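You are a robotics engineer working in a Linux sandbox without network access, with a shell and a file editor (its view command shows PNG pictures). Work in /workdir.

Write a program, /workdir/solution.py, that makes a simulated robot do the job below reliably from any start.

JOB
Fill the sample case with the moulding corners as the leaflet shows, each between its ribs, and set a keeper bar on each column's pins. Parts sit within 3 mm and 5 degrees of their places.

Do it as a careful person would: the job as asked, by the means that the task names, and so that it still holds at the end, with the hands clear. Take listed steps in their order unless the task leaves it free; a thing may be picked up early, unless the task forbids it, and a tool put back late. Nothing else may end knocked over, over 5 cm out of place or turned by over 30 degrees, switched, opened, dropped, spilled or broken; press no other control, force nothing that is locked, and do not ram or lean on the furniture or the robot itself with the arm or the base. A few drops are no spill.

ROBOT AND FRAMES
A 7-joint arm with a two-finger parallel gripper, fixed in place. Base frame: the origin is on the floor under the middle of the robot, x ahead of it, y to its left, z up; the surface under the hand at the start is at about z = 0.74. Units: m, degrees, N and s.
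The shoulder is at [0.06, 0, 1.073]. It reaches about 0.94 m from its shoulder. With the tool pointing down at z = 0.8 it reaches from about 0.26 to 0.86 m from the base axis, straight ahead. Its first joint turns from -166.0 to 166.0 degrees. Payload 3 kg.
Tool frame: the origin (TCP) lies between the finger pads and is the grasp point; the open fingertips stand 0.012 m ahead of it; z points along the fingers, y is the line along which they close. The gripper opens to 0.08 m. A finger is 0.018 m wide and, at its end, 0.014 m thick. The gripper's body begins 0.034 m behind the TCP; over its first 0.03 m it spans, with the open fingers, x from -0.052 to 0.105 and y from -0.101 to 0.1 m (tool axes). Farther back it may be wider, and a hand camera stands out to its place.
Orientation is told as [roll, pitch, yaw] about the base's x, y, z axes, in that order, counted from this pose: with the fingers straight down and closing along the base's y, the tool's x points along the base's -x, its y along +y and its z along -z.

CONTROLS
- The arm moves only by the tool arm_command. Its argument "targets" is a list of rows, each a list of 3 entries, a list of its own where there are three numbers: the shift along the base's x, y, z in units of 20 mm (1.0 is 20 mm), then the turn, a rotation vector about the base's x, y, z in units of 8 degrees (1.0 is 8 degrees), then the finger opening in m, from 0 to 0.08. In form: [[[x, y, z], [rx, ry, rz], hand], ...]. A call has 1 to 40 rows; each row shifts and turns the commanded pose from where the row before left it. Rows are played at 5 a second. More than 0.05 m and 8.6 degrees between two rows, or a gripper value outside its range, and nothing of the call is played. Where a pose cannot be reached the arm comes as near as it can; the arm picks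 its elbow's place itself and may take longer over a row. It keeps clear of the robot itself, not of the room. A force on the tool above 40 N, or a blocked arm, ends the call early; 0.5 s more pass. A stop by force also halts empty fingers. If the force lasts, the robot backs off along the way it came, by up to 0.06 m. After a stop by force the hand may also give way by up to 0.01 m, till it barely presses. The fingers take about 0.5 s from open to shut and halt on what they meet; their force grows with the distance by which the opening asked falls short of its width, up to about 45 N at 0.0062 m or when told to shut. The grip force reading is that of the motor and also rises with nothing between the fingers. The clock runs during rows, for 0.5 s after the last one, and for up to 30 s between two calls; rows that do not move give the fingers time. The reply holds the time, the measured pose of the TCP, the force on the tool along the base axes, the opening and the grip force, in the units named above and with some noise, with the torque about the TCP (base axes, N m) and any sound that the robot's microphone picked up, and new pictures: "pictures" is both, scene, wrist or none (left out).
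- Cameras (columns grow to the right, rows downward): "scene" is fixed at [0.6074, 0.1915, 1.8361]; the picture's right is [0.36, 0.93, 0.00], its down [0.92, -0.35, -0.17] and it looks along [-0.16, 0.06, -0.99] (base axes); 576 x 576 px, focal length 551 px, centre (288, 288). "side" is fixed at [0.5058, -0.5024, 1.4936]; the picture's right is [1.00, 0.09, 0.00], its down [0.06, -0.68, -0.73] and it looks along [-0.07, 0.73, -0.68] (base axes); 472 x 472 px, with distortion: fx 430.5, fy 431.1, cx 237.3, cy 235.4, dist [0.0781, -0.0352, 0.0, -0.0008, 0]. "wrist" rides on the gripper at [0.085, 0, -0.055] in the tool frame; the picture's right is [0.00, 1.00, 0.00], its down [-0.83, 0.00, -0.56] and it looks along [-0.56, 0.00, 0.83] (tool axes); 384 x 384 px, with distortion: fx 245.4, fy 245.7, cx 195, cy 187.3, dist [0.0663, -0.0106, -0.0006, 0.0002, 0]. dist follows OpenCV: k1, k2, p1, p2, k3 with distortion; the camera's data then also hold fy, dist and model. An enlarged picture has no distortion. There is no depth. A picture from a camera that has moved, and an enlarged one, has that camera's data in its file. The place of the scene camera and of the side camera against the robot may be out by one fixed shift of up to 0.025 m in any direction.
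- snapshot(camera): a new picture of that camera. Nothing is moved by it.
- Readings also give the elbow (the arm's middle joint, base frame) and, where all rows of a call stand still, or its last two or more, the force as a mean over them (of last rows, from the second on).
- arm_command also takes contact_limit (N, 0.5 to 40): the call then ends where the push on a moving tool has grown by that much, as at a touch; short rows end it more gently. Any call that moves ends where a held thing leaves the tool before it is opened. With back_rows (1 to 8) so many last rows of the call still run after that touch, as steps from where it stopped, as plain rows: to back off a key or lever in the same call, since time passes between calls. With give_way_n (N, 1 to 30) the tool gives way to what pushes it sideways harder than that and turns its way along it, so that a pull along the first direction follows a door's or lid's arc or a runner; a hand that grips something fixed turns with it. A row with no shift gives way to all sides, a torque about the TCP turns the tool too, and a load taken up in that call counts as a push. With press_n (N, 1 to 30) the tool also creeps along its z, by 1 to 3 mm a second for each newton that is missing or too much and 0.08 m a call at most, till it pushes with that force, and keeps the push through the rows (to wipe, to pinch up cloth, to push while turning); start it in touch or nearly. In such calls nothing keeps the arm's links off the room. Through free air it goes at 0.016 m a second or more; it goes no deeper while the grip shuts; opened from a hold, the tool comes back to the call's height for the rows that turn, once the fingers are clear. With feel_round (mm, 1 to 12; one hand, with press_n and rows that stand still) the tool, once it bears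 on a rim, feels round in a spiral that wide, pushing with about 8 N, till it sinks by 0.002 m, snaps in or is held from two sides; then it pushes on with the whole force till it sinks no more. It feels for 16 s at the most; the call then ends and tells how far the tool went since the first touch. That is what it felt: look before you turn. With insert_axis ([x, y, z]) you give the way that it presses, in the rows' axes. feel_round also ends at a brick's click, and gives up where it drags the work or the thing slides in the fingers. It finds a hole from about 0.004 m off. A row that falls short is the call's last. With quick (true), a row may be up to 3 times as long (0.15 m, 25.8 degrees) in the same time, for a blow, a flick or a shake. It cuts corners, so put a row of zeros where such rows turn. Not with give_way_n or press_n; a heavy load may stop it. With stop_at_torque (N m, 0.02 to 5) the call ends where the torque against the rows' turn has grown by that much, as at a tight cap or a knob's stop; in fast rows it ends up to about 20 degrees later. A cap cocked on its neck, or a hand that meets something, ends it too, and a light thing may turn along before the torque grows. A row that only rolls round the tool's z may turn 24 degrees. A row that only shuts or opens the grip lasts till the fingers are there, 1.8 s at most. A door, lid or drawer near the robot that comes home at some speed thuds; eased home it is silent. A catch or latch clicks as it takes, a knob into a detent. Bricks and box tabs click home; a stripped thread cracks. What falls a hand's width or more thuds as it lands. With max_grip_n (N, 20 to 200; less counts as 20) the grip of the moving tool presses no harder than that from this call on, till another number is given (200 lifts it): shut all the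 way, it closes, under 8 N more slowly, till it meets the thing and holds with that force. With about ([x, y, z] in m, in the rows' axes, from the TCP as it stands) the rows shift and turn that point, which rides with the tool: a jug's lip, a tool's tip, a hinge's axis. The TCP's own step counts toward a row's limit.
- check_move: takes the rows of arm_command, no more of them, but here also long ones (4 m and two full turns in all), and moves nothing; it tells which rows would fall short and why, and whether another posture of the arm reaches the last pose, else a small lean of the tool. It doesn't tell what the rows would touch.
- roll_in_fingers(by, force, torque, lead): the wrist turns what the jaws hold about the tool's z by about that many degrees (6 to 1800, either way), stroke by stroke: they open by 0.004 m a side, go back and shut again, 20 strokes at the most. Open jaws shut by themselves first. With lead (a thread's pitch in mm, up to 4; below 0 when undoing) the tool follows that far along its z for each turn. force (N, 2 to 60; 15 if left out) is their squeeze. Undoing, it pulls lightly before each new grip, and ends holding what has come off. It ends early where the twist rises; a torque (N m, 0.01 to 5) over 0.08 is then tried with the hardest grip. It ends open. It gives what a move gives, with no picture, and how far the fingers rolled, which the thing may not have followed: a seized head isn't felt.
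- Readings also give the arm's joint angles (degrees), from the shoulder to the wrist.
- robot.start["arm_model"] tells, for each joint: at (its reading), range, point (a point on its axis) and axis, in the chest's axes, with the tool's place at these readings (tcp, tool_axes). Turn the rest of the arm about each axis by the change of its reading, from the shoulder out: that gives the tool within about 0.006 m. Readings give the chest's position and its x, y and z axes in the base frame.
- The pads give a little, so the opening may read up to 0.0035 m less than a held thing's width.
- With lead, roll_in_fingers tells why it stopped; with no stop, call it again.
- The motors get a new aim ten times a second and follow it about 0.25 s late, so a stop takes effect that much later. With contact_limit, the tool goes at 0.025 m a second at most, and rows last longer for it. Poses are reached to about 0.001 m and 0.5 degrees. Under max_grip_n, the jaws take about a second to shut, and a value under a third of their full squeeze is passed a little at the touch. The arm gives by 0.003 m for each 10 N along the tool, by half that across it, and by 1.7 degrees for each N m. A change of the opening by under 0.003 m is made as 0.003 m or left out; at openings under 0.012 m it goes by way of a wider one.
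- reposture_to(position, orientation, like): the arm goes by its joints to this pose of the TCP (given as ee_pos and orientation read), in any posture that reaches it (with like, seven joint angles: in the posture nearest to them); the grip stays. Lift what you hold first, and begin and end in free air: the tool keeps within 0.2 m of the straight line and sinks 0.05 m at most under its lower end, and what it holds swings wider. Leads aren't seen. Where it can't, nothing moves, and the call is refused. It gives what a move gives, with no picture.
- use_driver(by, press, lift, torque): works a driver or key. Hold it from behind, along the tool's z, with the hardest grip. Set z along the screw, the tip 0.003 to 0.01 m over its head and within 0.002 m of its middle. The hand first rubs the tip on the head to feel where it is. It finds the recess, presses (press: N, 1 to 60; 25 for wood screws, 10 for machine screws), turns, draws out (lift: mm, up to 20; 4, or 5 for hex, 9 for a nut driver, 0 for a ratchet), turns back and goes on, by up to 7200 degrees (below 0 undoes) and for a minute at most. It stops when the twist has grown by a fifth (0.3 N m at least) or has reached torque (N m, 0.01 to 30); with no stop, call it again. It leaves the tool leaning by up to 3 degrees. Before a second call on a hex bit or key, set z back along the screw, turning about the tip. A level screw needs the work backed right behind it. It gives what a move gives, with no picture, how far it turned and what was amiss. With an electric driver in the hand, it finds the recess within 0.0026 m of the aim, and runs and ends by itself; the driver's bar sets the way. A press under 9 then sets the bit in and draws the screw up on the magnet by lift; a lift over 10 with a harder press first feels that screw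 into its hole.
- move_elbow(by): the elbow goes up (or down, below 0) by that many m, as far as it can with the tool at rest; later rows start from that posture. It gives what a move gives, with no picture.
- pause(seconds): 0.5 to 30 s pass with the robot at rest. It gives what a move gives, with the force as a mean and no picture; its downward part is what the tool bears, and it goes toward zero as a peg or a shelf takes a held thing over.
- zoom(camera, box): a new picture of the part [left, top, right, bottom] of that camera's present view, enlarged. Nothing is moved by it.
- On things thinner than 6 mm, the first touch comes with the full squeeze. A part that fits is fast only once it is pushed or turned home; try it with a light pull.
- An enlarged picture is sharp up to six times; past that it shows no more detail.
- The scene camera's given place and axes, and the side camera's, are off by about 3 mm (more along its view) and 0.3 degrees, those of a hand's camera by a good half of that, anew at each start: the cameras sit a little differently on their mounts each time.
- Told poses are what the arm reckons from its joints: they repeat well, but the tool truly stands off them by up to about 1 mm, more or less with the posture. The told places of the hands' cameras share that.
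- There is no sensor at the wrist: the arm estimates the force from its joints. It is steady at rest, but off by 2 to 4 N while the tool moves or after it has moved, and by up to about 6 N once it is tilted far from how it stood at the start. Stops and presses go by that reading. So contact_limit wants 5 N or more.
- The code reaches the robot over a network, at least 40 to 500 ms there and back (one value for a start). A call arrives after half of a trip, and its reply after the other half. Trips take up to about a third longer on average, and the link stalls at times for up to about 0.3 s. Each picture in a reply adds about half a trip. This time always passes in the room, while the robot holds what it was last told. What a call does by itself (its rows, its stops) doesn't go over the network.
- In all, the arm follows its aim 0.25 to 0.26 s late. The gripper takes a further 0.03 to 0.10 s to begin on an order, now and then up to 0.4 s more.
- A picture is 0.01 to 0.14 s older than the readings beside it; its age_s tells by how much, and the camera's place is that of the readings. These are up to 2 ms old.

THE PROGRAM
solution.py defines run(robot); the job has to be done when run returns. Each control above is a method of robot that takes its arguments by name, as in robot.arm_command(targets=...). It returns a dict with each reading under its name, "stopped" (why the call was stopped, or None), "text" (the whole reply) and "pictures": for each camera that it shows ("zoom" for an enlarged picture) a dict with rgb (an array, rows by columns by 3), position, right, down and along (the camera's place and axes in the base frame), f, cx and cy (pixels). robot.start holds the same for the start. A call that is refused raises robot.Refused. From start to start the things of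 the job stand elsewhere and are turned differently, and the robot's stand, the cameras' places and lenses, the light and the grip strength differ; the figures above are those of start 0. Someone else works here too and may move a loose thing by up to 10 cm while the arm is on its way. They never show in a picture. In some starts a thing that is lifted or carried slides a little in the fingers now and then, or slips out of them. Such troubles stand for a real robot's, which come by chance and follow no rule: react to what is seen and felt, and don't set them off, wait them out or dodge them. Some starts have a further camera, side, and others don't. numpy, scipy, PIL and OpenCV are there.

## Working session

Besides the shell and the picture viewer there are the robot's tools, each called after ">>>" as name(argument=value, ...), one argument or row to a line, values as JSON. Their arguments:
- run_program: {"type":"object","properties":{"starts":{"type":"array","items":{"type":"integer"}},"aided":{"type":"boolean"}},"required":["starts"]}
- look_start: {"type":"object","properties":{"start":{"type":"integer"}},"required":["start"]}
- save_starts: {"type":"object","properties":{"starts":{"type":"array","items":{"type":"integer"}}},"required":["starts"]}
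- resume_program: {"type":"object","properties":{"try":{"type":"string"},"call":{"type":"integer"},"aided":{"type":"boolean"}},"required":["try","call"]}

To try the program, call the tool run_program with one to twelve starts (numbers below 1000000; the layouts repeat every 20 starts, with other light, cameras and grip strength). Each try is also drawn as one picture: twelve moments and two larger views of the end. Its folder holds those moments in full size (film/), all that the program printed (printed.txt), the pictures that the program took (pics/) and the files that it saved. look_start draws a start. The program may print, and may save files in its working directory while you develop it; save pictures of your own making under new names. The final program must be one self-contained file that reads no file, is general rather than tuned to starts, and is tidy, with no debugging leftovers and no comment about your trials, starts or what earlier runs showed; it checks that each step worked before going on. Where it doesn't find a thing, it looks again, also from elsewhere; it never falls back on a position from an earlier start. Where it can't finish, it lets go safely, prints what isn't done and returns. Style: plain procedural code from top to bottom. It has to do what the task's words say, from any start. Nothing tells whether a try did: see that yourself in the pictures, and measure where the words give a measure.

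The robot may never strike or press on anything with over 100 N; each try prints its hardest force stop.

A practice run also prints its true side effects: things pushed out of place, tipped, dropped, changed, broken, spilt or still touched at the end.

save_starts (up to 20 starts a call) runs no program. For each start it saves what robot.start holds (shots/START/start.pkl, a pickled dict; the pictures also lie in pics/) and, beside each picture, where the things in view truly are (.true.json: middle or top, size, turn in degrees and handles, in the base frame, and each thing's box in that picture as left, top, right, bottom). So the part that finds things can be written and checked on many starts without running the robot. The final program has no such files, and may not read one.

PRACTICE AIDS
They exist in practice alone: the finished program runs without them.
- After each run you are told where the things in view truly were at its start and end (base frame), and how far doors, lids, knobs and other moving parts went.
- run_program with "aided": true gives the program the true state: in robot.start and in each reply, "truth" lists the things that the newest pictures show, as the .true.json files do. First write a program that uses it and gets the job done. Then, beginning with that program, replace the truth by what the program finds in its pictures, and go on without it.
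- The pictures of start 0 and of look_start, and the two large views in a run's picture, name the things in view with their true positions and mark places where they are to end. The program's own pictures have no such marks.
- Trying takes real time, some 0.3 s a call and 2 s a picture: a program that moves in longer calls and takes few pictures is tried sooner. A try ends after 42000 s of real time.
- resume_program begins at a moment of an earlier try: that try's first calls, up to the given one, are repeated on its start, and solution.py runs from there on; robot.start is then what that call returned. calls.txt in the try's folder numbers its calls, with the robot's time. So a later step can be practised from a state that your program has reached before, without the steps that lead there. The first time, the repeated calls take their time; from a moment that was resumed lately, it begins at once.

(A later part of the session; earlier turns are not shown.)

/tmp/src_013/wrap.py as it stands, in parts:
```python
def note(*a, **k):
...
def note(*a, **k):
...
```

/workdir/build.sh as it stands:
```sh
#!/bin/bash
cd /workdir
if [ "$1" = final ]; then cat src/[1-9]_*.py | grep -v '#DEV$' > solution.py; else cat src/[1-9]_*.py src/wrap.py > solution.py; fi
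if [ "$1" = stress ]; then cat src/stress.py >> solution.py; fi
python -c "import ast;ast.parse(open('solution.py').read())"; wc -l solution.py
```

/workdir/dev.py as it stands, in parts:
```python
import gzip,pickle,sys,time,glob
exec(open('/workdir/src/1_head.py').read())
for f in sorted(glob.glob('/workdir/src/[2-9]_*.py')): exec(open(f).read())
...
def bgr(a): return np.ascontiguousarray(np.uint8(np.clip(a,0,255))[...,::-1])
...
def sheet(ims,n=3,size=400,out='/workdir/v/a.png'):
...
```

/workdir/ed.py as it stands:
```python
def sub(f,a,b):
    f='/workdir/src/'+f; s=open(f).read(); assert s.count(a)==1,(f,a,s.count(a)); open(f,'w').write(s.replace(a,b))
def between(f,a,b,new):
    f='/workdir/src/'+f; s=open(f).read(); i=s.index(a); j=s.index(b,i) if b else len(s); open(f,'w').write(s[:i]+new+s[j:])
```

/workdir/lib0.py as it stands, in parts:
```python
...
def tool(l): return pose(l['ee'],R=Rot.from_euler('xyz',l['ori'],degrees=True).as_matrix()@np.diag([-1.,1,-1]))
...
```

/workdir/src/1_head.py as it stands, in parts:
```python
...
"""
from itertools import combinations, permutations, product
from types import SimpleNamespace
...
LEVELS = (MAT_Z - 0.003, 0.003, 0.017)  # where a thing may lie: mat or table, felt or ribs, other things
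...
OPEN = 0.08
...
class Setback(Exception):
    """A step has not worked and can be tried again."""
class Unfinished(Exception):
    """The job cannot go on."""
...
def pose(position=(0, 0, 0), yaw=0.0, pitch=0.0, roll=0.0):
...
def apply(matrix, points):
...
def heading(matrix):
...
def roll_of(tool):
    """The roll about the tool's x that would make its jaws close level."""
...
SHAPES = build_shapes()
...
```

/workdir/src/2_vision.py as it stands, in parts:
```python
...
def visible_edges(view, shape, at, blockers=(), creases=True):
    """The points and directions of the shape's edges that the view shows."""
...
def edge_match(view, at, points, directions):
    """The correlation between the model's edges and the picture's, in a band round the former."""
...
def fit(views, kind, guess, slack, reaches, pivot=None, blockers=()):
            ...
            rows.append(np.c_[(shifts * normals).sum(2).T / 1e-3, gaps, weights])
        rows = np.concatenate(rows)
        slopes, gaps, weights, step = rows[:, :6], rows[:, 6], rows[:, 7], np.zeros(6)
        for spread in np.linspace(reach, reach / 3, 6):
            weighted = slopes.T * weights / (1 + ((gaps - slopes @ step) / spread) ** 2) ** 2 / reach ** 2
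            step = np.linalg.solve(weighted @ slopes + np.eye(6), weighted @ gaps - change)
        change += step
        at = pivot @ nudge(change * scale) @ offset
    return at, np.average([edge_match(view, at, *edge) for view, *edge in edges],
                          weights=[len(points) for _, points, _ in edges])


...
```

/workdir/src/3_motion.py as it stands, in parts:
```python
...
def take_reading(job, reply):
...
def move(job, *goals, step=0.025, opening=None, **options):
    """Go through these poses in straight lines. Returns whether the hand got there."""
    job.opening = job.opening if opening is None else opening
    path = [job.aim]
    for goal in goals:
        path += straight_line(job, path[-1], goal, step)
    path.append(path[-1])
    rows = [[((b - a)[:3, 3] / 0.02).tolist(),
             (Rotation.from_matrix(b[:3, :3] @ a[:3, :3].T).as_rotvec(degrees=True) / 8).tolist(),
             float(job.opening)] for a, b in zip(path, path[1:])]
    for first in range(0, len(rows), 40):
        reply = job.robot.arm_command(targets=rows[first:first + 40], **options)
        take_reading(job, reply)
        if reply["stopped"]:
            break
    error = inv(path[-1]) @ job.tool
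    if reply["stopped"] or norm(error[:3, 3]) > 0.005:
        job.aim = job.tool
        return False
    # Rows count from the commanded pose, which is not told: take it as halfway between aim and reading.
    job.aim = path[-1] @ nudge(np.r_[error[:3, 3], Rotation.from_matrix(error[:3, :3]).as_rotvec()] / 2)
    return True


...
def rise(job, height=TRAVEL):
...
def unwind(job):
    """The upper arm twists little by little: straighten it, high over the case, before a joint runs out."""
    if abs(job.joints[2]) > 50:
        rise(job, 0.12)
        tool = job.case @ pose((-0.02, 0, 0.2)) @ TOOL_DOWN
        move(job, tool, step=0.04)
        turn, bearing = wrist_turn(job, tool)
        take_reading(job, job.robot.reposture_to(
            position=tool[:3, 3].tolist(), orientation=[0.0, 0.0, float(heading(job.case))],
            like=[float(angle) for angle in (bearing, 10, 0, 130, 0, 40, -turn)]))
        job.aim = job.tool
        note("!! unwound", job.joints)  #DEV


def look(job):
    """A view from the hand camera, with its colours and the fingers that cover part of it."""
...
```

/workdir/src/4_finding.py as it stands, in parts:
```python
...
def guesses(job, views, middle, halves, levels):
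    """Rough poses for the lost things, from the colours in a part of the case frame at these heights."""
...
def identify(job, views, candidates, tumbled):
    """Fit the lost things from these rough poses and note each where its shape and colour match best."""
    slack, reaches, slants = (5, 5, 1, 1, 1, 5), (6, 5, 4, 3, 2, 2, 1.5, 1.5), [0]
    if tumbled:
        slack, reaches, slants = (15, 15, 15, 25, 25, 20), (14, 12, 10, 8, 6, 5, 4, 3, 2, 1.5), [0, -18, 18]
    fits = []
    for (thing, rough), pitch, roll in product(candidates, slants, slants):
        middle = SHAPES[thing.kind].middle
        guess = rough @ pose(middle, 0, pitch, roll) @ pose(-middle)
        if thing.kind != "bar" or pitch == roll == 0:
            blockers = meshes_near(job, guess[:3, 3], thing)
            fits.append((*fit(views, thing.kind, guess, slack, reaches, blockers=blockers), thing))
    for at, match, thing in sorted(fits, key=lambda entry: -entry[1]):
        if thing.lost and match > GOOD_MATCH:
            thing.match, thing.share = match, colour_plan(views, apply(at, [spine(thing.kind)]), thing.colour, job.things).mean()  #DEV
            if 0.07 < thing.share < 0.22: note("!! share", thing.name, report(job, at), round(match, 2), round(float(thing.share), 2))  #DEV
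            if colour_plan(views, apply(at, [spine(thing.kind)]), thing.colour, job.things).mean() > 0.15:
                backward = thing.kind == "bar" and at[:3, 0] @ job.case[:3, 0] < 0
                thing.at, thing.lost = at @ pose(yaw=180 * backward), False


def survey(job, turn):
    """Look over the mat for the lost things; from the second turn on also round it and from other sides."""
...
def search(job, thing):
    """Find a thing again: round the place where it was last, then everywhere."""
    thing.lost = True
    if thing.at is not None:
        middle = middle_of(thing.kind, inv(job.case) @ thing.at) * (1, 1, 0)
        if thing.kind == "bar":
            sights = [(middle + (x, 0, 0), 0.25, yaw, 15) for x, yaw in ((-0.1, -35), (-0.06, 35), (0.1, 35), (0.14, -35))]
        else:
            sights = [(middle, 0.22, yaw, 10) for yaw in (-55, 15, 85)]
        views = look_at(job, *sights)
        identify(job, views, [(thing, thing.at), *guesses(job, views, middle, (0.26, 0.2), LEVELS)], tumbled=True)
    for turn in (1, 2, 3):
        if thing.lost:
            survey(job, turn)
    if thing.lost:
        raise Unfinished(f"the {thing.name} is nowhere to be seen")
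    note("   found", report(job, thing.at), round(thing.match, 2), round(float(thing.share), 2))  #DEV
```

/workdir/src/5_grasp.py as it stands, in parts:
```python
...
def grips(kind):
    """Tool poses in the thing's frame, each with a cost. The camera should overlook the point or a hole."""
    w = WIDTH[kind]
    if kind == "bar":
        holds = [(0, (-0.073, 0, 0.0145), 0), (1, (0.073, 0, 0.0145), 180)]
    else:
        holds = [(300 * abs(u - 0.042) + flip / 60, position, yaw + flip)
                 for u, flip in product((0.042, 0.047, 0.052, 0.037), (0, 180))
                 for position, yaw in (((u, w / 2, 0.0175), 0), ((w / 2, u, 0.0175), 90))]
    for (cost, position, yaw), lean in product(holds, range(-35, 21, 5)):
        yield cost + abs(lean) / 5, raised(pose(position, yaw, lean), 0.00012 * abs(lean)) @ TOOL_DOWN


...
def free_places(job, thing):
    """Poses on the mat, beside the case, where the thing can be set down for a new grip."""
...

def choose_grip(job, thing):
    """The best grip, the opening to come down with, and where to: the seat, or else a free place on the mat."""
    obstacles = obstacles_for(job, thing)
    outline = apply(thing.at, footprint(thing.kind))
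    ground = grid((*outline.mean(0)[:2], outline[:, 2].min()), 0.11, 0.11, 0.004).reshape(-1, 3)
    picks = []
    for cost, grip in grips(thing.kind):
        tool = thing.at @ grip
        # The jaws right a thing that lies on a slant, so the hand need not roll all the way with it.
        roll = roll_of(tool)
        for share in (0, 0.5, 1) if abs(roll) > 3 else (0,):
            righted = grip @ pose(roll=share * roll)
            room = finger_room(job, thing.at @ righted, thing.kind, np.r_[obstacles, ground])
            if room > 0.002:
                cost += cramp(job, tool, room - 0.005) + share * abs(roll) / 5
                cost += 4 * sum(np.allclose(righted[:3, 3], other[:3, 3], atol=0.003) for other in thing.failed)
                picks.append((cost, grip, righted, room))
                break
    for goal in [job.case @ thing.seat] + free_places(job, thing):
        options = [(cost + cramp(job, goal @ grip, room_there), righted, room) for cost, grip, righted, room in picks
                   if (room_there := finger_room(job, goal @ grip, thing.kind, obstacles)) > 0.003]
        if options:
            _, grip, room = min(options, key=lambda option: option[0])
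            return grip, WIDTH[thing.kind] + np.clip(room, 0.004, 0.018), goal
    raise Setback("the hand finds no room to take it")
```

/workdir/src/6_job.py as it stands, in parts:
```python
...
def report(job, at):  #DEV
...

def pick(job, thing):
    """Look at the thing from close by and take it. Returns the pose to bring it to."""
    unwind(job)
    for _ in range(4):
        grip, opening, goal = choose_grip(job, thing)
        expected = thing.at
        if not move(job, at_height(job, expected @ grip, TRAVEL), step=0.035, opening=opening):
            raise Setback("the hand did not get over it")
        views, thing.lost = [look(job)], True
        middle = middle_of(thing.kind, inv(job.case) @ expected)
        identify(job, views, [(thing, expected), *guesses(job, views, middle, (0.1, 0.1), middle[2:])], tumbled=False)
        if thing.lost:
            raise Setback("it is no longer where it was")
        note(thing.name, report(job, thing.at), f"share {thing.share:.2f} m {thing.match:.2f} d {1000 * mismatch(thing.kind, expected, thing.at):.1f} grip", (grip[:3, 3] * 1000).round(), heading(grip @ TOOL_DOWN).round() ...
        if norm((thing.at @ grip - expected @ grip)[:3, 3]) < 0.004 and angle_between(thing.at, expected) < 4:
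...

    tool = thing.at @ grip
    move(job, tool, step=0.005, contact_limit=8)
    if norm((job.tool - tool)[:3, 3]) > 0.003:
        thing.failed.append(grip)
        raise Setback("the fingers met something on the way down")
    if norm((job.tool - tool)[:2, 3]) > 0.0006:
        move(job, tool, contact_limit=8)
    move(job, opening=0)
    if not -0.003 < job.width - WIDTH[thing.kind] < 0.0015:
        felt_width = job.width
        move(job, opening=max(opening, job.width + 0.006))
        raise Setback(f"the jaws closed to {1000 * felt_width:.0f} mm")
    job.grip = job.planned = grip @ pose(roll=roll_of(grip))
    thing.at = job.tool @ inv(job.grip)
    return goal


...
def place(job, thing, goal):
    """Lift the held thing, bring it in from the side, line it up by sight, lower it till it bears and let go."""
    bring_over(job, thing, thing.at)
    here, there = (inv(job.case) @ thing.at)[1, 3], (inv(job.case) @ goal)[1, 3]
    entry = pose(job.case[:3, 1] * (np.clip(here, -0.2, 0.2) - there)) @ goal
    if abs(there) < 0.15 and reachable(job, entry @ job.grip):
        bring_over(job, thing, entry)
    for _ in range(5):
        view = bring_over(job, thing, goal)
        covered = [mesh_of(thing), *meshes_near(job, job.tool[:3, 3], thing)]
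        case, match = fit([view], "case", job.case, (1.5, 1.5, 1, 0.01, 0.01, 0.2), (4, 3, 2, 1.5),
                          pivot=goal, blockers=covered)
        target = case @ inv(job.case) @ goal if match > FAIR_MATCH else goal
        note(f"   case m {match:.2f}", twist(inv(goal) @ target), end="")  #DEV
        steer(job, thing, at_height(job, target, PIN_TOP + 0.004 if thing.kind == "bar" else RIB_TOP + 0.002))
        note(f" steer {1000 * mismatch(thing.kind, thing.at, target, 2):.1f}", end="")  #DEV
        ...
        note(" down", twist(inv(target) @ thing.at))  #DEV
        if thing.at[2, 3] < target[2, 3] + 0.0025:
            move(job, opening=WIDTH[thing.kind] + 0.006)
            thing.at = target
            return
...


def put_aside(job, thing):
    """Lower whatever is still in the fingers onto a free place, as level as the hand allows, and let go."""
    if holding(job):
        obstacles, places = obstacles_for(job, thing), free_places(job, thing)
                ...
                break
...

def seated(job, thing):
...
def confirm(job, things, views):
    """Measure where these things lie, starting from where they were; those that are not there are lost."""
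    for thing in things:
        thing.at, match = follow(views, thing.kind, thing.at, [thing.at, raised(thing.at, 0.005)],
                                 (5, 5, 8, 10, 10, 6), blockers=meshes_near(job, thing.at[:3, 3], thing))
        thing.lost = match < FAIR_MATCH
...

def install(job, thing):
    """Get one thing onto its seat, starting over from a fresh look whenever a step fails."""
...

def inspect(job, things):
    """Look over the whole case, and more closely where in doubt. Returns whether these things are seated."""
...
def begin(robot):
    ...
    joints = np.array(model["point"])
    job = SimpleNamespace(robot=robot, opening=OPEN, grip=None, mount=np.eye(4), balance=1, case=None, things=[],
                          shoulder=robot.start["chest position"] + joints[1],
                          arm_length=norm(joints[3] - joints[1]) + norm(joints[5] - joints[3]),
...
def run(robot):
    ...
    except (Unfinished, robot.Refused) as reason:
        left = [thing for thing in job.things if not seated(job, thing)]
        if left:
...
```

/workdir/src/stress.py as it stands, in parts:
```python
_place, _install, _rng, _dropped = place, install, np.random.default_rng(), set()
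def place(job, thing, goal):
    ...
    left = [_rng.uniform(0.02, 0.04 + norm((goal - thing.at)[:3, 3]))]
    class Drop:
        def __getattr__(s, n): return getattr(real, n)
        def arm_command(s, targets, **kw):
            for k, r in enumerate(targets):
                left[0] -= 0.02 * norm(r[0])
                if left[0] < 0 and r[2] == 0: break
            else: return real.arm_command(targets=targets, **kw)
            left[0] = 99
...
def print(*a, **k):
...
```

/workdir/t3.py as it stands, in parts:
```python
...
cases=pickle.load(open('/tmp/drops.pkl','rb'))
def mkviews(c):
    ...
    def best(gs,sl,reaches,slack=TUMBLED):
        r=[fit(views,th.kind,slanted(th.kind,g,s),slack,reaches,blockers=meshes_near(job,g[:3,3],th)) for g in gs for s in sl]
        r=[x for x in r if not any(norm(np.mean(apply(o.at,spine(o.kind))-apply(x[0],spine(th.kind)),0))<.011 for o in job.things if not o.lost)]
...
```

```bash
cd /workdir && python - <<'EOF'
from t3 import *
c=cases[6]; job=c['job']; th=job.things[c['k']]; views=mkviews(c); th.lost=True
import dev
f0=dev.fit; R=[]
def f(*a,**k):
    r=f0(*a,**k); R.append((r[1],r[0],[len(visible_edges(v,SHAPES[a[1]],r[0],k['blockers'])[0]) for v in a[0]])); return r
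dev.fit=f; dev.note=lambda *a:0
identify(job,views,list(guesses(job,views,c['middle'],(0.26,0.2),LEVELS)),True)
for m,at,n in sorted(R,key=lambda r:-r[0])[:14]: print(round(m,2),report(job,at),n)
c=cases[68]; views=mkviews(c)
sheet([bgr(v.rgb) for v in views],4,400)
EOF
```

```text
0.77 [112.9 235.2  24.8] yaw 1.1 tilt 7.4 [0, 61, 0]
0.77 [110.7 235.2  26.1] yaw 3.0 tilt 16.4 [0, 73, 0]
0.77 [113.3 235.3  24.5] yaw 0.8 tilt 6.0 [0, 59, 0]
0.76 [110.8 235.2  26. ] yaw 2.7 tilt 15.6 [0, 72, 0]
0.76 [115.8 234.9  23. ] yaw 1.1 tilt 4.5 [0, 56, 0]
0.74 [135.7 300.2  11.3] yaw -90.9 tilt 6.1 [0, 56, 0]
0.74 [142.5 300.1   7.2] yaw -92.0 tilt 13.1 [0, 56, 0]
0.74 [134.3 300.6  12.1] yaw -90.6 tilt 17.0 [0, 56, 0]
0.74 [139.6 300.3   8.9] yaw -92.6 tilt 2.9 [0, 56, 0]
0.73 [135.  300.5  11.7] yaw -91.5 tilt 14.8 [0, 56, 0]
0.69 [-81.5 222.4  -9.7] yaw 134.8 tilt 1.0 [164, 163, 162]
0.69 [-81.4 222.4  -9.6] yaw 134.7 tilt 1.1 [164, 163, 162]
0.69 [-81.4 222.4  -9.6] yaw 134.7 tilt 1.0 [164, 163, 162]
0.69 [-81.5 222.4  -9.6] yaw 134.8 tilt 1.0 [164, 163, 162]
```

View /workdir/v/a.png

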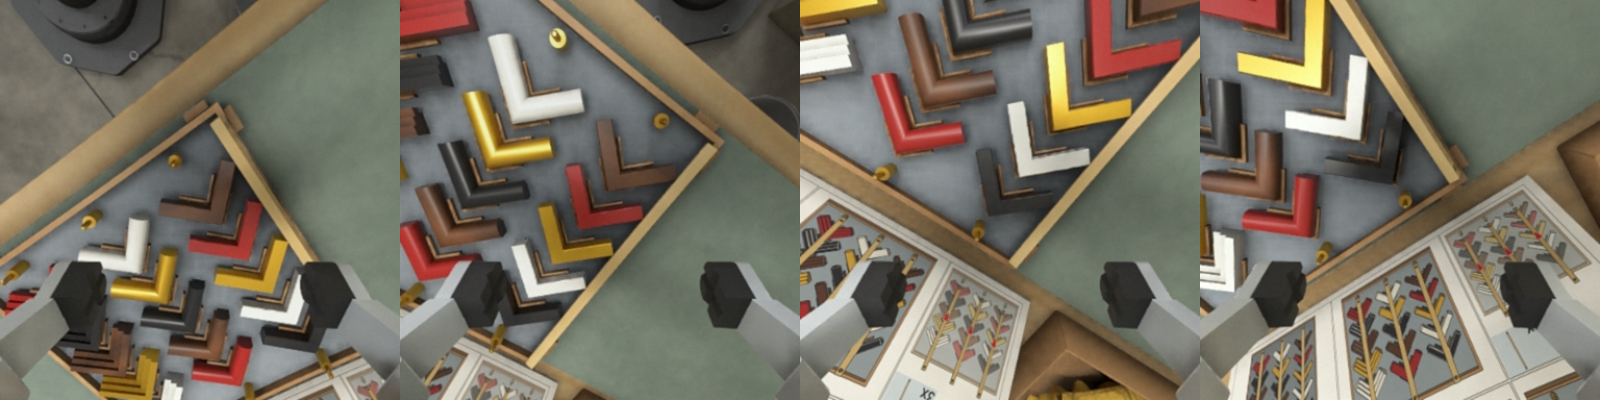

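```bash
cd /workdir && python - <<'EOF'
from ed import *
sub('2_vision.py','''    return at, np.average([edge_match(view, at, *edge) for view, *edge in edges],
                          weights=[len(points) for _, points, _ in edges])''','''    counts = [len(points) for _, points, _ in edges]
    return at, np.dot([edge_match(view, at, *edge) for view, *edge in edges], counts) / max(sum(counts), 110)''')
sub('4_finding.py','.mean() > 0.15:','.mean() > 0.16:')
sub('5_grasp.py','''        holds = [(0, (-0.073, 0, 0.0145), 0), (1, (0.073, 0, 0.0145), 180)]''','''        holds = [(100 * abs(u - 0.073) + yaw / 180, (end * u, 0, 0.0145), yaw)
                 for u in (0.073, 0.06, 0.1) for end, yaw in ((-1, 0), (1, 180))]''')
sub('5_grasp.py','''def choose_grip(job, thing):
    """The best grip, the opening to come down with, and where to: the seat, or else a free place on the mat."""''','''def choose_grip(job, thing, goals):
    """The best grip, the opening to come down with and the first of the goals that can be served; or None."""''')
sub('5_grasp.py','for goal in [job.case @ thing.seat] + free_places(job, thing):','for goal in goals:')
sub('5_grasp.py','''    raise Setback("the hand finds no room to take it")''','''    return None''')
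sub('6_job.py','''def pick(job, thing):
    """Look at the thing from close by and take it. Returns the pose to bring it to."""''','''def pick(job, thing, goals):
    """Look at the thing from close by and take it. Returns the goal to bring it to."""''')
sub('6_job.py','''        grip, opening, goal = choose_grip(job, thing)
        expected = thing.at
''','''        expected, choice = thing.at, choose_grip(job, thing, goals)
        if not choice:
            raise Setback("the hand finds no room to take it")
        grip, opening, goal = choice
''')
sub('6_job.py','''    if abs(there) < 0.15 and''','''    if thing.kind == "bar":
        entry = entry @ pose(yaw=25)  # on a slant, it cannot fall in between the wall and the corners
    if abs(there) < 0.15 and''')
sub('6_job.py','''    for _ in range(5):
        view = bring_over''','''    for _ in range(4):
        view = bring_over''')
sub('6_job.py','target[2, 3] + 0.0025','target[2, 3] + 0.0035')
between('6_job.py','def install(job','def inspect','''def transfer(job, thing, goals):
    """Take the thing to the first of these poses that the hand can serve, and see where it comes to lie."""
    try:
        place(job, thing, pick(job, thing, goals))
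        rise(job)
        confirm(job, [thing], [look(job)])
    except Setback as setback:
        print(f"{thing.name}: {setback}")
        put_aside(job)
        thing.lost = True
    if not seated(job, thing):
        search(job, thing)


def make_room(job, thing):
    """Move the nearest loose neighbour that the hand can take well away from the thing."""
    tree = cKDTree(apply(thing.at, SHAPES[thing.kind].points))

    def gap(other, at):
        return tree.query(apply(at, SHAPES[other.kind].points))[0].min()

    near = [other for other in job.things
            if other is not thing and not other.lost and not seated(job, other) and gap(other, other.at) < 0.025]
    for other in sorted(near, key=lambda other: gap(other, other.at)):
        places = [at for at in free_places(job, other) if gap(other, at) > 0.03]
        if choose_grip(job, other, places):
            note("!! making room by", other.name)  #DEV
            transfer(job, other, places)
            break
    search(job, thing)


def install(job, thing):
    """Get one thing onto its seat, if need be by way of a free place, starting over whenever a step fails."""
    for attempt in range(12):
        if seated(job, thing):
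            return
        if attempt % 4 == 3:  # its neighbours may have been moved
            for other in job.things:
                other.lost = not seated(job, other)
            survey(job, 0)
        if thing.lost:
            search(job, thing)
        goals = [job.case @ thing.seat] + free_places(job, thing)
        if choose_grip(job, thing, goals):
            transfer(job, thing, goals)
        else:
            make_room(job, thing)
    if not seated(job, thing):
        raise Unfinished(f"the {thing.name} could not be seated")


''')
sub('6_job.py','''        for thing in things:
            install(job, thing)
        if inspect''','''        for index, thing in enumerate(things):
            for later in things[:index:-1]:  # the corners behind one leave the fingers no room
                if later.kind == thing.kind != "bar" and seated(job, later) and not seated(job, thing):
                    transfer(job, later, free_places(job, later))
            install(job, thing)
        if inspect''')
sub('6_job.py','''def put_aside(job, thing):
    """Lower whatever is still in the fingers onto a free place, as level as the hand allows, and let go."""
''','''def put_aside(job):
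    """Lower whatever is still in the fingers onto a free place, as level as the hand allows, and let go."""
    thing = job.held
''')
sub('6_job.py','''    job.grip = job.planned = grip @ pose(roll=roll_of(grip))
''','')
sub('6_job.py','''    move(job, opening=0)
''','''    job.held = thing
    job.grip = job.planned = grip @ pose(roll=roll_of(grip))
    move(job, opening=0)
''')
sub('6_job.py','''opening=OPEN, grip=None, mount=np.eye(4), balance=1, case=None, things=[],
''','''opening=OPEN, held=None, grip=None, planned=None,
                          mount=np.eye(4), balance=1, case=None, things=[],
''')
between('6_job.py','        left = [thing for',None,'''        left = [thing.name for thing in job.things if not seated(job, thing)] if job.things else ["everything"]
        print(f"Stopped: {reason}. Not in place: {', '.join(left) or 'nothing'}.")
        if job.held:
            put_aside(job)
''')
sub('3_motion.py','''        take_reading(job, job.robot.reposture_to(
            position=tool[:3, 3].tolist(), orientation=[0.0, 0.0, float(heading(job.case))],
            like=[float(angle) for angle in (bearing, 10, 0, 130, 0, 40, -turn)]))
''','''        with suppress(job.robot.Refused):
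            take_reading(job, job.robot.reposture_to(
                position=tool[:3, 3].tolist(), orientation=[0.0, 0.0, float(heading(job.case))],
                like=[float(angle) for angle in (bearing, 10, 0, 130, 0, 40, -turn)]))
''')
sub('1_head.py','from itertools','from contextlib import suppress\nfrom itertools')
EOF
cat src/stress.py | sed -n 20,50p
```

```text
    try: return _place(job, thing, goal)
    finally: job.robot = real
def install(job, thing):
    if getattr(thing, "given_up", 0): return
    try: _install(job, thing)
    except Unfinished as e:
        print("GAVE UP", e, len(job.robot.log)); thing.given_up = 1
def install_all(job, things):
    for thing in things: install(job, thing)
    things = [t for t in things if not getattr(t, "given_up", 0)]
    if things and not _inspect(job, things):
        for thing in things: install(job, thing)
_inspect = inspect
def inspect(job, things): return True
_p2 = print
def print(*a, **k):
    (note("!!", *a, **k) if "slipped" in str(a[0]) else _p2(*a, **k))
```

```bash
cd /workdir && python - <<'EOF'
from ed import *
between('stress.py','def install(job','_p2 = print','''def install(job, thing):
    if thing.name == "stepped brown corner" and not hasattr(thing, "skipped"):
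        thing.skipped = 1; return
    if getattr(thing, "given_up", 0): return
    try: _install(job, thing)
    except Unfinished as e:
        print("GAVE UP", e, len(job.robot.log)); thing.given_up = 1
_inspect = inspect
def inspect(job, things): return _inspect(job, [t for t in things if not getattr(t, "given_up", 0)])
''')
sub('stress.py','''    class Drop:''','''    wall = _rng.uniform(.145, .16)
    class Drop:''')
sub('stress.py','''            for k, r in enumerate(targets):
                left[0] -= 0.02 * norm(r[0])
                if left[0] < 0 and r[2] == 0: break
''','''            T = job.aim.copy()
            for k, r in enumerate(targets):
                left[0] -= 0.02 * norm(r[0])
                T[:3, 3] += 0.02 * np.array(r[0]); T[:3, :3] = Rotation.from_rotvec(8 * np.array(r[1]), degrees=True).as_matrix() @ T[:3, :3]
                if thing.kind == "bar":
                    if left[0] < 50 and abs((inv(job.case) @ T @ inv(job.grip))[1, 3]) < wall + .008: break
                elif left[0] < 0 and r[2] == 0: break
''')
EOF
./build.sh stress
```

```text
1187 solution.py
```

>>> run_program(
  starts=[39,33,22],
  aided=true,
)

```text
start 39: the program ran to its end; ended at 2758 s after 1378 calls; force stops 0; side effects: none; picture: runs/017_start39/film.png
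truly, at the start (base frame, m): flat black corner sample middle [0.6, 0.173, 0.76], turned -90.0 degrees; flat white corner sample middle [0.518, -0.273, 0.76], turned 90.0 degrees; flat gold corner sample middle [0.68, 0.173, 0.76], turned -90.0 degrees; flat red corner sample middle [0.6, -0.273, 0.76], turned -90.0 degrees; flat brown corner sample middle [0.76, 0.278, 0.76], turned -90.0 degrees; keeper bar middle [0.637, 0.362, 0.757], turned -90.0 degrees; round red corner sample middle [0.679, -0.378, 0.76], turned 90.0 degrees; round brown corner sample middle [0.519, 0.173, 0.76], turned -90.0 degrees; round black corner sample middle [0.759, -0.273, 0.76], turned -90.0 degrees; round gold corner sample middle [0.599, 0.278, 0.76], turned -90.0 degrees; round white corner sample middle [0.519, -0.378, 0.76], turned 90.0 degrees; keeper bar middle [0.637, -0.448, 0.757], turned -90.0 degrees; stepped white corner sample middle [0.677, 0.278, 0.76], turned -90.0 degrees; stepped gold corner sample middle [0.597, -0.378, 0.76], turned -90.0 degrees; stepped brown corner sample middle [0.757, 0.173, 0.76], turned -90.0 degrees; stepped black corner sample middle [0.521, 0.278, 0.76], turned 90.0 degrees
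truly, at the end (base frame, m): flat black corner sample middle [0.734, 0.05, 0.77], turned -90.0 degrees; flat white corner sample middle [0.687, 0.05, 0.77], turned -90.0 degrees; flat gold corner sample middle [0.638, 0.05, 0.77], turned -91.0 degrees; flat red corner sample middle [0.59, 0.05, 0.77], turned -90.0 degrees; flat brown corner sample middle [0.542, 0.05, 0.77], turned -91.0 degrees; keeper bar middle [0.623, 0.174, 0.758], turned -14.0 degrees; round red corner sample middle [0.732, -0.05, 0.77], turned -90.0 degrees; round brown corner sample middle [0.685, -0.05, 0.77], turned -92.0 degrees; round black corner sample middle [0.637, -0.05, 0.77], turned -88.0 degrees; round gold corner sample middle [0.589, -0.05, 0.77], turned -90.0 degrees; round white corner sample middle [0.541, -0.05, 0.77], turned -90.0 degrees; keeper bar middle [0.637, 0.049, 0.785], turned -90.0 degrees; stepped white corner sample middle [0.732, -0.15, 0.77], turned -90.0 degrees; stepped gold corner sample middle [0.684, -0.15, 0.77], turned -90.0 degrees; stepped brown corner sample middle [0.517, -0.273, 0.76], turned -90.0 degrees; stepped black corner sample middle [0.588, -0.15, 0.77], turned -90.0 degrees
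round red corner: it cannot be made out in the fingers
stepped black corner: it is no longer where it was
GAVE UP the stepped brown corner could not be seated 867
keeper bar for the stepped column: it is no longer where it was
keeper bar for the stepped column: it is no longer where it was
keeper bar for the stepped column: it is no longer where it was
keeper bar for the stepped column: the jaws closed to 9 mm
keeper bar for the stepped column: the jaws closed to 0 mm
keeper bar for the stepped column: the jaws closed to 9 mm
keeper bar for the stepped column: the jaws closed to 9 mm
keeper bar for the stepped column: the jaws closed to 9 mm
keeper bar for the stepped column: the jaws closed to 9 mm
keeper bar for the stepped column: it is no longer where it was
keeper bar for the stepped column: it is no longer where it was
keeper bar for the stepped column: the jaws closed to 9 mm
GAVE UP the keeper bar for the stepped column could not be seated 1362
Done: the 15 corners and the 3 keeper bars are in place.

start 33: the program ran to its end; ended at 1791 s after 781 calls; force stops 3, the hardest at 45 N; side effects: none; picture: runs/017_start33/film.png
truly, at the start (base frame, m): flat black corner sample middle [0.4, 0.223, 0.76], turned -90.0 degrees; flat white corner sample middle [0.318, -0.223, 0.76], turned 90.0 degrees; flat gold corner sample middle [0.48, 0.223, 0.76], turned -90.0 degrees; flat red corner sample middle [0.4, -0.223, 0.76], turned -90.0 degrees; flat brown corner sample middle [0.56, 0.328, 0.76], turned -90.0 degrees; keeper bar middle [0.437, 0.412, 0.757], turned -90.0 degrees; round red corner sample middle [0.479, -0.328, 0.76], turned 90.0 degrees; round brown corner sample middle [0.319, 0.223, 0.76], turned -90.0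 degrees; round black corner sample middle [0.559, -0.223, 0.76], turned -90.0 degrees; round gold corner sample middle [0.399, 0.328, 0.76], turned -90.0 degrees; round white corner sample middle [0.319, -0.328, 0.76], turned 90.0 degrees; keeper bar middle [0.437, -0.398, 0.757], turned -90.0 degrees; stepped white corner sample middle [0.477, 0.328, 0.76], turned -90.0 degrees; stepped gold corner sample middle [0.397, -0.328, 0.76], turned -90.0 degrees; stepped brown corner sample middle [0.557, 0.223, 0.76], turned -90.0 degrees; stepped black corner sample middle [0.321, 0.328, 0.76], turned 90.0 degrees
truly, at the end (base frame, m): flat black corner sample middle [0.534, 0.1, 0.77], turned -90.0 degrees; flat white corner sample middle [0.486, 0.1, 0.77], turned -90.0 degrees; flat gold corner sample middle [0.438, 0.1, 0.77], turned -90.0 degrees; flat red corner sample middle [0.388, 0.1, 0.77], turned -90.0 degrees; flat brown corner sample middle [0.341, 0.099, 0.77], turned -90.0 degrees; keeper bar middle [0.437, 0.0, 0.785], turned -90.0 degrees; round red corner sample middle [0.532, 0.001, 0.77], turned -90.0 degrees; round brown corner sample middle [0.484, 0.0, 0.77], turned -90.0 degrees; round black corner sample middle [0.437, 0.0, 0.77], turned -90.0 degrees; round gold corner sample middle [0.388, 0.0, 0.77], turned -90.0 degrees; round white corner sample middle [0.34, 0.001, 0.77], turned -90.0 degrees; keeper bar middle [0.437, 0.1, 0.785], turned -90.0 degrees; stepped white corner sample middle [0.532, -0.1, 0.77], turned -90.0 degrees; stepped gold corner sample middle [0.484, -0.101, 0.77], turned -90.0 degrees; stepped brown corner sample middle [0.435, -0.1, 0.77], turned -90.0 degrees; stepped black corner sample middle [0.388, -0.101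, 0.77], turned -90.0 degrees
flat black corner: it has slid too far in the fingers
Done: the 15 corners and the 3 keeper bars are in place.

start 22: the program ran to its end; ended at 3029 s after 1538 calls; force stops 0; side effects: none; picture: runs/017_start22/film.png
truly, at the start (base frame, m): flat black corner sample middle [0.161, 0.476, 0.76], turned -45.0 degrees; flat white corner sample middle [0.418, 0.102, 0.76], turned 135.0 degrees; flat gold corner sample middle [0.217, 0.533, 0.76], turned -45.0 degrees; flat red corner sample middle [0.476, 0.161, 0.76], turned -45.0 degrees; flat brown corner sample middle [0.2, 0.663, 0.76], turned -45.0 degrees; keeper bar middle [0.053, 0.636, 0.757], turned -45.0 degrees; round red corner sample middle [0.606, 0.142, 0.76], turned 135.0 degrees; round brown corner sample middle [0.103, 0.418, 0.76], turned -45.0 degrees; round black corner sample middle [0.588, 0.273, 0.76], turned -45.0 degrees; round gold corner sample middle [0.085, 0.549, 0.76], turned -45.0 degrees; round white corner sample middle [0.493, 0.029, 0.76], turned 135.0 degrees; keeper bar middle [0.626, 0.063, 0.757], turned -45.0 degrees; stepped white corner sample middle [0.141, 0.605, 0.76], turned -45.0 degrees; stepped gold corner sample middle [0.548, 0.084, 0.76], turned -45.0 degrees; stepped brown corner sample middle [0.272, 0.587, 0.76], turned -45.0 degrees; stepped black corner sample middle [0.03, 0.494, 0.76], turned 135.0 degrees
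truly, at the end (base frame, m): flat black corner sample middle [0.343, 0.484, 0.77], turned -45.0 degrees; flat white corner sample middle [0.309, 0.451, 0.77], turned -45.0 degrees; flat gold corner sample middle [0.274, 0.415, 0.77], turned -45.0 degrees; flat red corner sample middle [0.24, 0.382, 0.77], turned -45.0 degrees; flat brown corner sample middle [0.207, 0.348, 0.77], turned -45.0 degrees; keeper bar middle [0.274, 0.415, 0.785], turned -45.0 degrees; round red corner sample middle [0.412, 0.413, 0.77], turned -45.0 degrees; round brown corner sample middle [0.378, 0.378, 0.77], turned -45.0 degrees; round black corner sample middle [0.344, 0.345, 0.77], turned -45.0 degrees; round gold corner sample middle [0.31, 0.31, 0.77], turned -45.0 degrees; round white corner sample middle [0.276, 0.277, 0.77], turned -45.0 degrees; keeper bar middle [0.464, 0.224, 0.776], turned -14.0 degrees; stepped white corner sample middle [0.482, 0.341, 0.77], turned -45.0 degrees; stepped gold corner sample middle [0.448, 0.306, 0.77], turned -45.0 degrees; stepped brown corner sample middle [0.414, 0.273, 0.77], turned -45.0 degrees; stepped black corner sample middle [0.38, 0.239, 0.77], turned -45.0 degrees
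keeper bar for the round column: it is no longer where it was
keeper bar for the round column: it is no longer where it was
keeper bar for the stepped column: it is no longer where it was
keeper bar for the stepped column: it is no longer where it was
keeper bar for the stepped column: it is no longer where it was
keeper bar for the stepped column: it is no longer where it was
keeper bar for the stepped column: it is no longer where it was
keeper bar for the stepped column: it is no longer where it was
GAVE UP the keeper bar for the stepped column could not be seated 1522
Done: the 15 corners and the 3 keeper bars are in place.
```

```bash
cd /workdir; for s in 39 22 33; do echo == $s; grep -n -E 'keeper|found|share|#' runs/017_start$s/dev.txt | awk '/keeper/{f=1} f' | grep -v -E 'check|slipped' | sed 's/keeper bar for the/bar/; s/ column//; s/  */ /g' | cut -c1-125 | head -30; done
```

```text
== 39
290:bar flat [ 0.7 412.7 -10.6] yaw -0.1 tilt 0.1 share 0.77 m 0.84 d 0.9 grip [-73. 0. 14.] 0.0 0.0 0.031
293:!! DROP bar flat [-69.8 128.3 64.9] yaw -0.1 tilt 0.1 call 902
295: found [-155.8 11.8 -2.8] yaw 89.6 tilt 1.1 0.43 0.58
296: found [-162.2 5.9 -1.8] yaw 90.0 tilt 0.0 0.48 0.63
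297: found [-162.2 0.6 -1.8] yaw 90.0 tilt 0.0 0.48 0.61
298:bar flat [ -0.6 -398.4 -10. ] yaw -0.1 tilt 0.1 share 0.79 m 0.82 d 0.3 grip [-73. 0. 14.] 0.0 0.0 0.023
304:bar round [ -0.6 -436.7 -10.4] yaw -0.1 tilt 0.3 share 0.81 m 0.83 d 0.7 grip [-73. 0. 14.] 0.0 0.0 0.031
307:!! DROP bar round [ -69.2 -163.3 65.9] yaw -0.1 tilt 0.1 call 995
309: found [ -3.7 -165. 12.8] yaw 20.5 tilt 2.7 0.78 0.84
310:bar round [ -3.9 -165.4 12.8] yaw 20.5 tilt 2.9 share 0.66 m 0.82 d 0.9 grip [-73. 0. 14.] 0.0 0.0 0.031
316: found [-157.8 1.8 9. ] yaw -90.0 tilt 0.3 0.51 0.6
317:!! share bar stepped [-154.8 0.4 8.5] yaw -90.1 tilt 1.0 0.52 0.12
318:!! bar stepped: it is no longer where it was
319: found [-157.9 2. 8.5] yaw 90.0 tilt 0.5 0.51 0.63
320:!! share bar stepped [-155.2 1.9 7.8] yaw 90.0 tilt 0.7 0.49 0.16
321:!! bar stepped: it is no longer where it was
322: found [-157.8 2. 8.7] yaw 89.9 tilt 0.2 0.51 0.61
323:!! share bar stepped [-155.2 1.1 7.6] yaw 90.0 tilt 0.0 0.49 0.16
324:!! bar stepped: it is no longer where it was
325: found [-11.7 214.2 -9.9] yaw 12.5 tilt 0.6 0.48 0.81
326: found [-12.2 213.9 -3.7] yaw 12.6 tilt 2.0 0.46 0.81
327:bar stepped [-12.6 213.8 -2.9] yaw 12.4 tilt 1.6 share 0.75 m 0.44 d 2.2 grip [-73. 0. 14.] 0.0 0.0 0.03
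328:!! bar stepped: the jaws closed to 9 mm
329: found [-12.2 215.4 -3.2] yaw 12.5 tilt 2.0 0.44 0.81
330:bar stepped [-12.9 215.4 -2.2] yaw 12.2 tilt 1.8 share 0.75 m 0.44 d 1.7 grip [-73. 0. 14.] 0.0 0.0 0.031
331:!! bar stepped: the jaws closed to 0 mm
332: found [-12.3 217.8 -4.5] yaw 11.9 tilt 2.2 0.45 0.81
333:bar stepped [-13.2 217.7 -4.3] yaw 11.6 tilt 2.4 share 0.76 m 0.42 d 1.6 grip [-73. 0. 14.] 0.0 0.0 0.031
334:!! bar stepped: the jaws closed to 9 mm
335: found [-12.7 218.9 -4.3] yaw 11.7 tilt 2.3 0.46 0.81
== 22
234:bar flat [ 0.7 412.1 -11. ] yaw -0.0 tilt 0.3 share 0.77 m 0.87 d 0.7 grip [-73. 0. 14.] 0.0 0.0 0.031
237:!! DROP bar flat [-70.1 129.1 64.9] yaw -45.0 tilt 0.0 call 645
239: found [ -0.9 172.2 4.9] yaw 17.2 tilt 5.4 0.8 0.82
240:bar flat [ -1.1 172.1 4.5] yaw 17.3 tilt 5.5 share 0.74 m 0.86 d 0.6 grip [-73. 0. 15.] 0.0 5.0 0.031
241:!! # 656 stopped in row 12: the force on the tool changed by as much as was asked; the commanded pose now lies on the row
247:bar round [ -0.6 -398.1 -10.9] yaw -0.0 tilt 0.3 share 0.79 m 0.86 d 0.8 grip [-73. 0. 14.] 0.0 0.0 0.023
250:!! DROP bar round [ -68.8 -164.7 65.4] yaw -45.0 tilt 0.0 call 680
252: found [ -3.3 -163.8 8.7] yaw 19.6 tilt 6.6 0.49 0.84
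253:!! bar round: it is no longer where it was
254: found [ -3.5 -163.8 6.5] yaw 19.7 tilt 7.9 0.41 0.85
255:!! bar round: it is no longer where it was
256: found [ -3.2 -163.7 6.4] yaw 19.5 tilt 7.3 0.42 0.85
257:bar round [ -0.6 -435.9 -11.1] yaw -0.0 tilt 0.3 share 0.81 m 0.85 d 1.3 grip [-73. 0. 14.] 0.0 0.0 0.031
263: found [174.5 276.6 -6.4] yaw -89.7 tilt 0.1 0.43 0.51
264: found [173.1 285.5 -5.1] yaw -89.0 tilt 0.9 0.41 0.54
265: found [ 0.3 -170.8 8.7] yaw 28.0 tilt 6.1 0.44 0.86
266:!! bar stepped: it is no longer where it was
267:!! share bar stepped [-168.1 -8. -2.3] yaw 89.8 tilt 1.4 0.41 0.19
268: found [-168.1 -8. -2.3] yaw 89.8 tilt 1.4 0.41 0.19
270: found [173.2 353.8 -5. ] yaw 88.5 tilt 1.6 0.41 0.51
271: found [-158.3 22.9 17. ] yaw 89.8 tilt 0.4 0.43 0.36
272:!! bar stepped: it is no longer where it was
274:!! share bar stepped [-159.5 16. 16.1] yaw 90.1 tilt 0.0 0.42 0.13
276: found [ 0.3 -170.9 8.7] yaw 28.0 tilt 5.8 0.45 0.86
277:!! bar stepped: it is no longer where it was
278:!! share bar stepped [-168. -4. -2.6] yaw 90.0 tilt 0.3 0.45 0.21
279: found [-168. -4. -2.6] yaw -90.0 tilt 0.3 0.45 0.21
281: found [172.9 299. -4.7] yaw -89.0 tilt 0.9 0.43 0.55
282: found [173.3 285.7 -5. ] yaw -88.9 tilt 1.0 0.42 0.54
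283: found [173.4 301.7 -5.4] yaw -89.1 tilt 0.8 0.44 0.53
== 33
241:bar flat [ -0.3 -398.3 -9.2] yaw 0.0 tilt 0.4 share 0.81 m 0.84 d 1.2 grip [-73. 0. 15.] 0.0 5.0 0.024
244:!! DROP bar flat [ -67.4 -172.8 68.3] yaw -0.0 tilt 0.0 call 653
247: found [ 1.1 -165.3 7. ] yaw 21.8 tilt 6.8 0.77 0.84
248:bar flat [ 1. -165.3 7.7] yaw 21.8 tilt 6.6 share 0.68 m 0.79 d 1.3 grip [-73. 0. 15.] 0.0 5.0 0.025
254:bar round [ 0. 412. -9.7] yaw 0.0 tilt 0.4 share 0.76 m 0.84 d 1.4 grip [73. 0. 14.] 180.0 0.0 0.031
257:!! DROP bar round [ 68.4 173.3 65.9] yaw -0.0 tilt 0.0 call 691
259: found [ -7.3 181.3 1.5] yaw 14.6 tilt 3.9 0.74 0.83
260:bar round [ -7.4 181.2 1.3] yaw 14.7 tilt 3.9 share 0.67 m 0.62 d 0.4 grip [73. 0. 14.] 180.0 0.0 0.031
266: found [-0. -0.6 18. ] yaw 0.0 tilt 0.0 0.67 0.8
267:bar stepped [ -0.5 -436.4 -10.3] yaw 0.0 tilt 0.0 share 0.82 m 0.83 d 1.4 grip [-73. 0. 15.] 0.0 5.0 0.031
270:!! DROP bar stepped [ -69.5 -156.3 66.4] yaw -0.0 tilt 0.0 call 737
272: found [ 17.5 -206.6 -10.5] yaw 10.3 tilt 0.1 0.86 0.87
273:bar stepped [ 17.1 -206.6 -9.9] yaw 10.3 tilt 0.1 share 0.81 m 0.83 d 0.9 grip [-73. 0. 15.] 0.0 5.0 0.031
298:!! Done: the 15 corners and the 3 keeper bars are in place.
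```

```bash
cd /workdir && grep -n -E '^stepped|GAVE|making|check stepped' runs/017_start39/dev.txt | sed 's/ corner//; s/  */ /g' | cut -c1-125 | head -34; grep -n -B3 -A3 'cannot be made' runs/017_start39/dev.txt | cut -c1-140; grep -n '#' runs/017_start33/dev.txt | cut -c1-140; grep -c making runs/017*/dev.txt
```

```text
54:!! making room by round brown
61:!! making room by round brown
129:stepped white [ 70.3 328.3 -10. ] yaw 135.0 tilt 0.4 share 0.83 m 0.69 d 0.6 grip [42. 11. 18.] 0.0 0.0 0.04
134:stepped white [107.5 217.5 -9.9] yaw 128.1 tilt 0.4 share 0.91 m 0.69 d 0.7 grip [52. 11. 18.] 0.0 0.0 0.04
139: check stepped white m 0.55 off 0.8 [-0.5 -0.2 -0.1] [ 0. -0.1 0.2]
140:stepped gold [ -10.3 -328.3 -9.7] yaw 135.0 tilt 0.3 share 0.87 m 0.60 d 0.8 grip [42. 11. 18.] 0.0 0.0 0.04
146:stepped gold [ 63.1 -214.8 14.4] yaw 113.9 tilt 22.8 share 0.84 m 0.62 d 1.0 grip [42. 11. 18.] 0.0 0.0 0.04
151: check stepped gold m 0.47 off 0.6 [-0.4 0.4 -0. ] [ 0.1 -0.1 -0.1]
152:stepped black [-145.8 328.8 -9.7] yaw -45.0 tilt 0.2 share 0.86 m 0.60 d 0.2 grip [42. 11. 18.] 0.0 0.0 0.04
157:stepped black [-55. 200.5 -9.8] yaw 95.1 tilt 0.2 share 0.88 m 0.60 d 0.8 grip [42. 11. 18.] 0.0 0.0 0.04
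162: check stepped black m 0.39 off 0.8 [-0.7 -0.1 -0.1] [-0. -0. 0.1]
163:stepped red [ 69.8 -223.4 -10.1] yaw 135.0 tilt 0.2 share 0.93 m 0.70 d 0.6 grip [42. 11. 18.] 0.0 0.0 0.04
168:stepped red [ 68.5 -223.1 -9.9] yaw 135.4 tilt 0.3 share 0.93 m 0.69 d 0.7 grip [42. 11. 18.] 0.0 0.0 0.04
173: check stepped red m 0.59 off 0.5 [-0.1 -0.4 0.2] [ 0. -0.1 -0. ]
184: check stepped white m 0.48 off 0.8 [-0.3 -0.6 -0.1] [ 0.1 -0. -0.1]
185: check stepped gold m 0.49 off 0.6 [-0.4 -0.1 -0.2] [ 0.1 -0.1 -0.3]
186: check stepped brown m 0.70 off 346.0 [ 142. -315.3 -10.1] [-0.2 -0.4 0.2]
187: check stepped black m 0.67 off 0.8 [-0.5 -0.4 0.1] [-0.1 -0. 0.1]
188: check stepped red m 0.62 off 0.8 [-0.2 -0.6 0. ] [ 0. -0. -0.2]
190:stepped red [ -67.5 -100. 0.1] yaw 135.0 tilt 0.1 share 0.94 m 0.60 d 0.6 grip [42. 11. 18.] 0.0 0.0 0.032
194: check stepped red m 0.68 off 324.9 [ 244.6 -213.6 -10.3] [ 0. -0.1 0.2]
198:stepped brown [150.2 222.8 -9.9] yaw 135.0 tilt 0.1 share 0.70 m 0.72 d 0.7 grip [42. 11. 18.] 0.0 0.0 0.04
203:stepped brown [35.8 15.5 11.6] yaw 134.1 tilt 18.6 share 0.47 m 0.56 d 0.7 grip [42. 11. 18.] 0.0 0.0 0.029
207: check stepped brown m 0.70 off 170.6 [ -3.7 169.9 -10. ] [ 0. -0.1 0.3]
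209:stepped brown [ -89.6 -223. -9.4] yaw 135.3 tilt 0.1 share 0.70 m 0.69 d 0.6 grip [42. 11. 18.] 0.0 0.0 0.04
213: check stepped brown m 0.71 off 170.9 [ -3.5 170.3 -10. ] [ 0. -0.1 0.2]
215:stepped brown [ -89.9 -222.9 -9.6] yaw 135.3 tilt 0.2 share 0.70 m 0.70 d 0.8 grip [42. 11. 18.] 0.0 0.0 0.04
219: check stepped brown m 0.70 off 171.2 [ -3.7 170.6 -9.9] [-0. -0.1 0.3]
221:stepped brown [ -89.9 -223. -10. ] yaw 135.4 tilt 0.2 share 0.69 m 0.71 d 0.4 grip [42. 11. 18.] 0.0 0.0 0.04
225: check stepped brown m 0.69 off 170.0 [ -3.7 169.7 -10. ] [-0. -0.1 -0. ]
227:stepped brown [ -89.5 -222.8 -9.7] yaw 134.9 tilt 0.1 share 0.70 m 0.70 d 0.7 grip [42. 11. 18.] 0.0 0.0 0.04
231: check stepped brown m 0.70 off 171.1 [ -3.1 170.8 -9.7] [-0. 0. -0.]
233:stepped brown [ -90.1 -222.9 -9.6] yaw 134.9 tilt 0.1 share 0.70 m 0.69 d 0.5 grip [42. 11. 18.] 0.0 0.0 0.04
237: check stepped brown m 0.70 off 170.2 [ -3.9 169.7 -10.2] [ 0. -0.1 0.1]
79-   found [  23.7 -308.1   -9.7] yaw 10.0 tilt 22.8 0.75 0.82
80-round red corner [  23.3 -308.4   -9.7] yaw 9.9 tilt 22.6 share 0.78 m 0.73 d 0.6 grip [42.  9. 18.] 0.0 11.0 0.036
81-   w 17.7 h 20 held m 0.21 [-0.3  0.2 -1.8] [-1.1  3.   0.2]
82:!! round red corner: it cannot be made out in the fingers
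83-   found [ -90.9 -224.8   -9.1] yaw 135.0 tilt 1.1 0.77 0.93
84-round red corner [ -91.  -225.3   -9.2] yaw 134.8 tilt 1.0 share 0.92 m 0.83 d 0.5 grip [42.  9. 18.] 0.0 0.0 0.036
85-   w 16.9 h 17 held m 0.79 [ 0.1 -0.   0.3] [-0.1  0.   0.6]
21:!! # 80 stopped in row 14: the force on the tool passed its limit at 40 N (the readings are from after the stop); the commanded pose is n
47:!! # 150 stopped in row 14: the force on the tool changed by as much as was asked; the commanded pose now lies on the row's line, as far 
112:   case m 0.53 [ 0.   1.  -0.1] [-0.   0.   0.1] steer 0.5!! # 338 stopped in row 9: the force on the tool passed its limit at 40 N (the
129:!! # 381 stopped in row 3: the held thing left the tool; the commanded pose is now the measured one
197:!! # 549 stopped in row 14: the force on the tool passed its limit at 45 N (the readings are from after the stop); the commanded pose is
runs/017_start22/dev.txt:0
runs/017_start33/dev.txt:0
runs/017_start39/dev.txt:2
```

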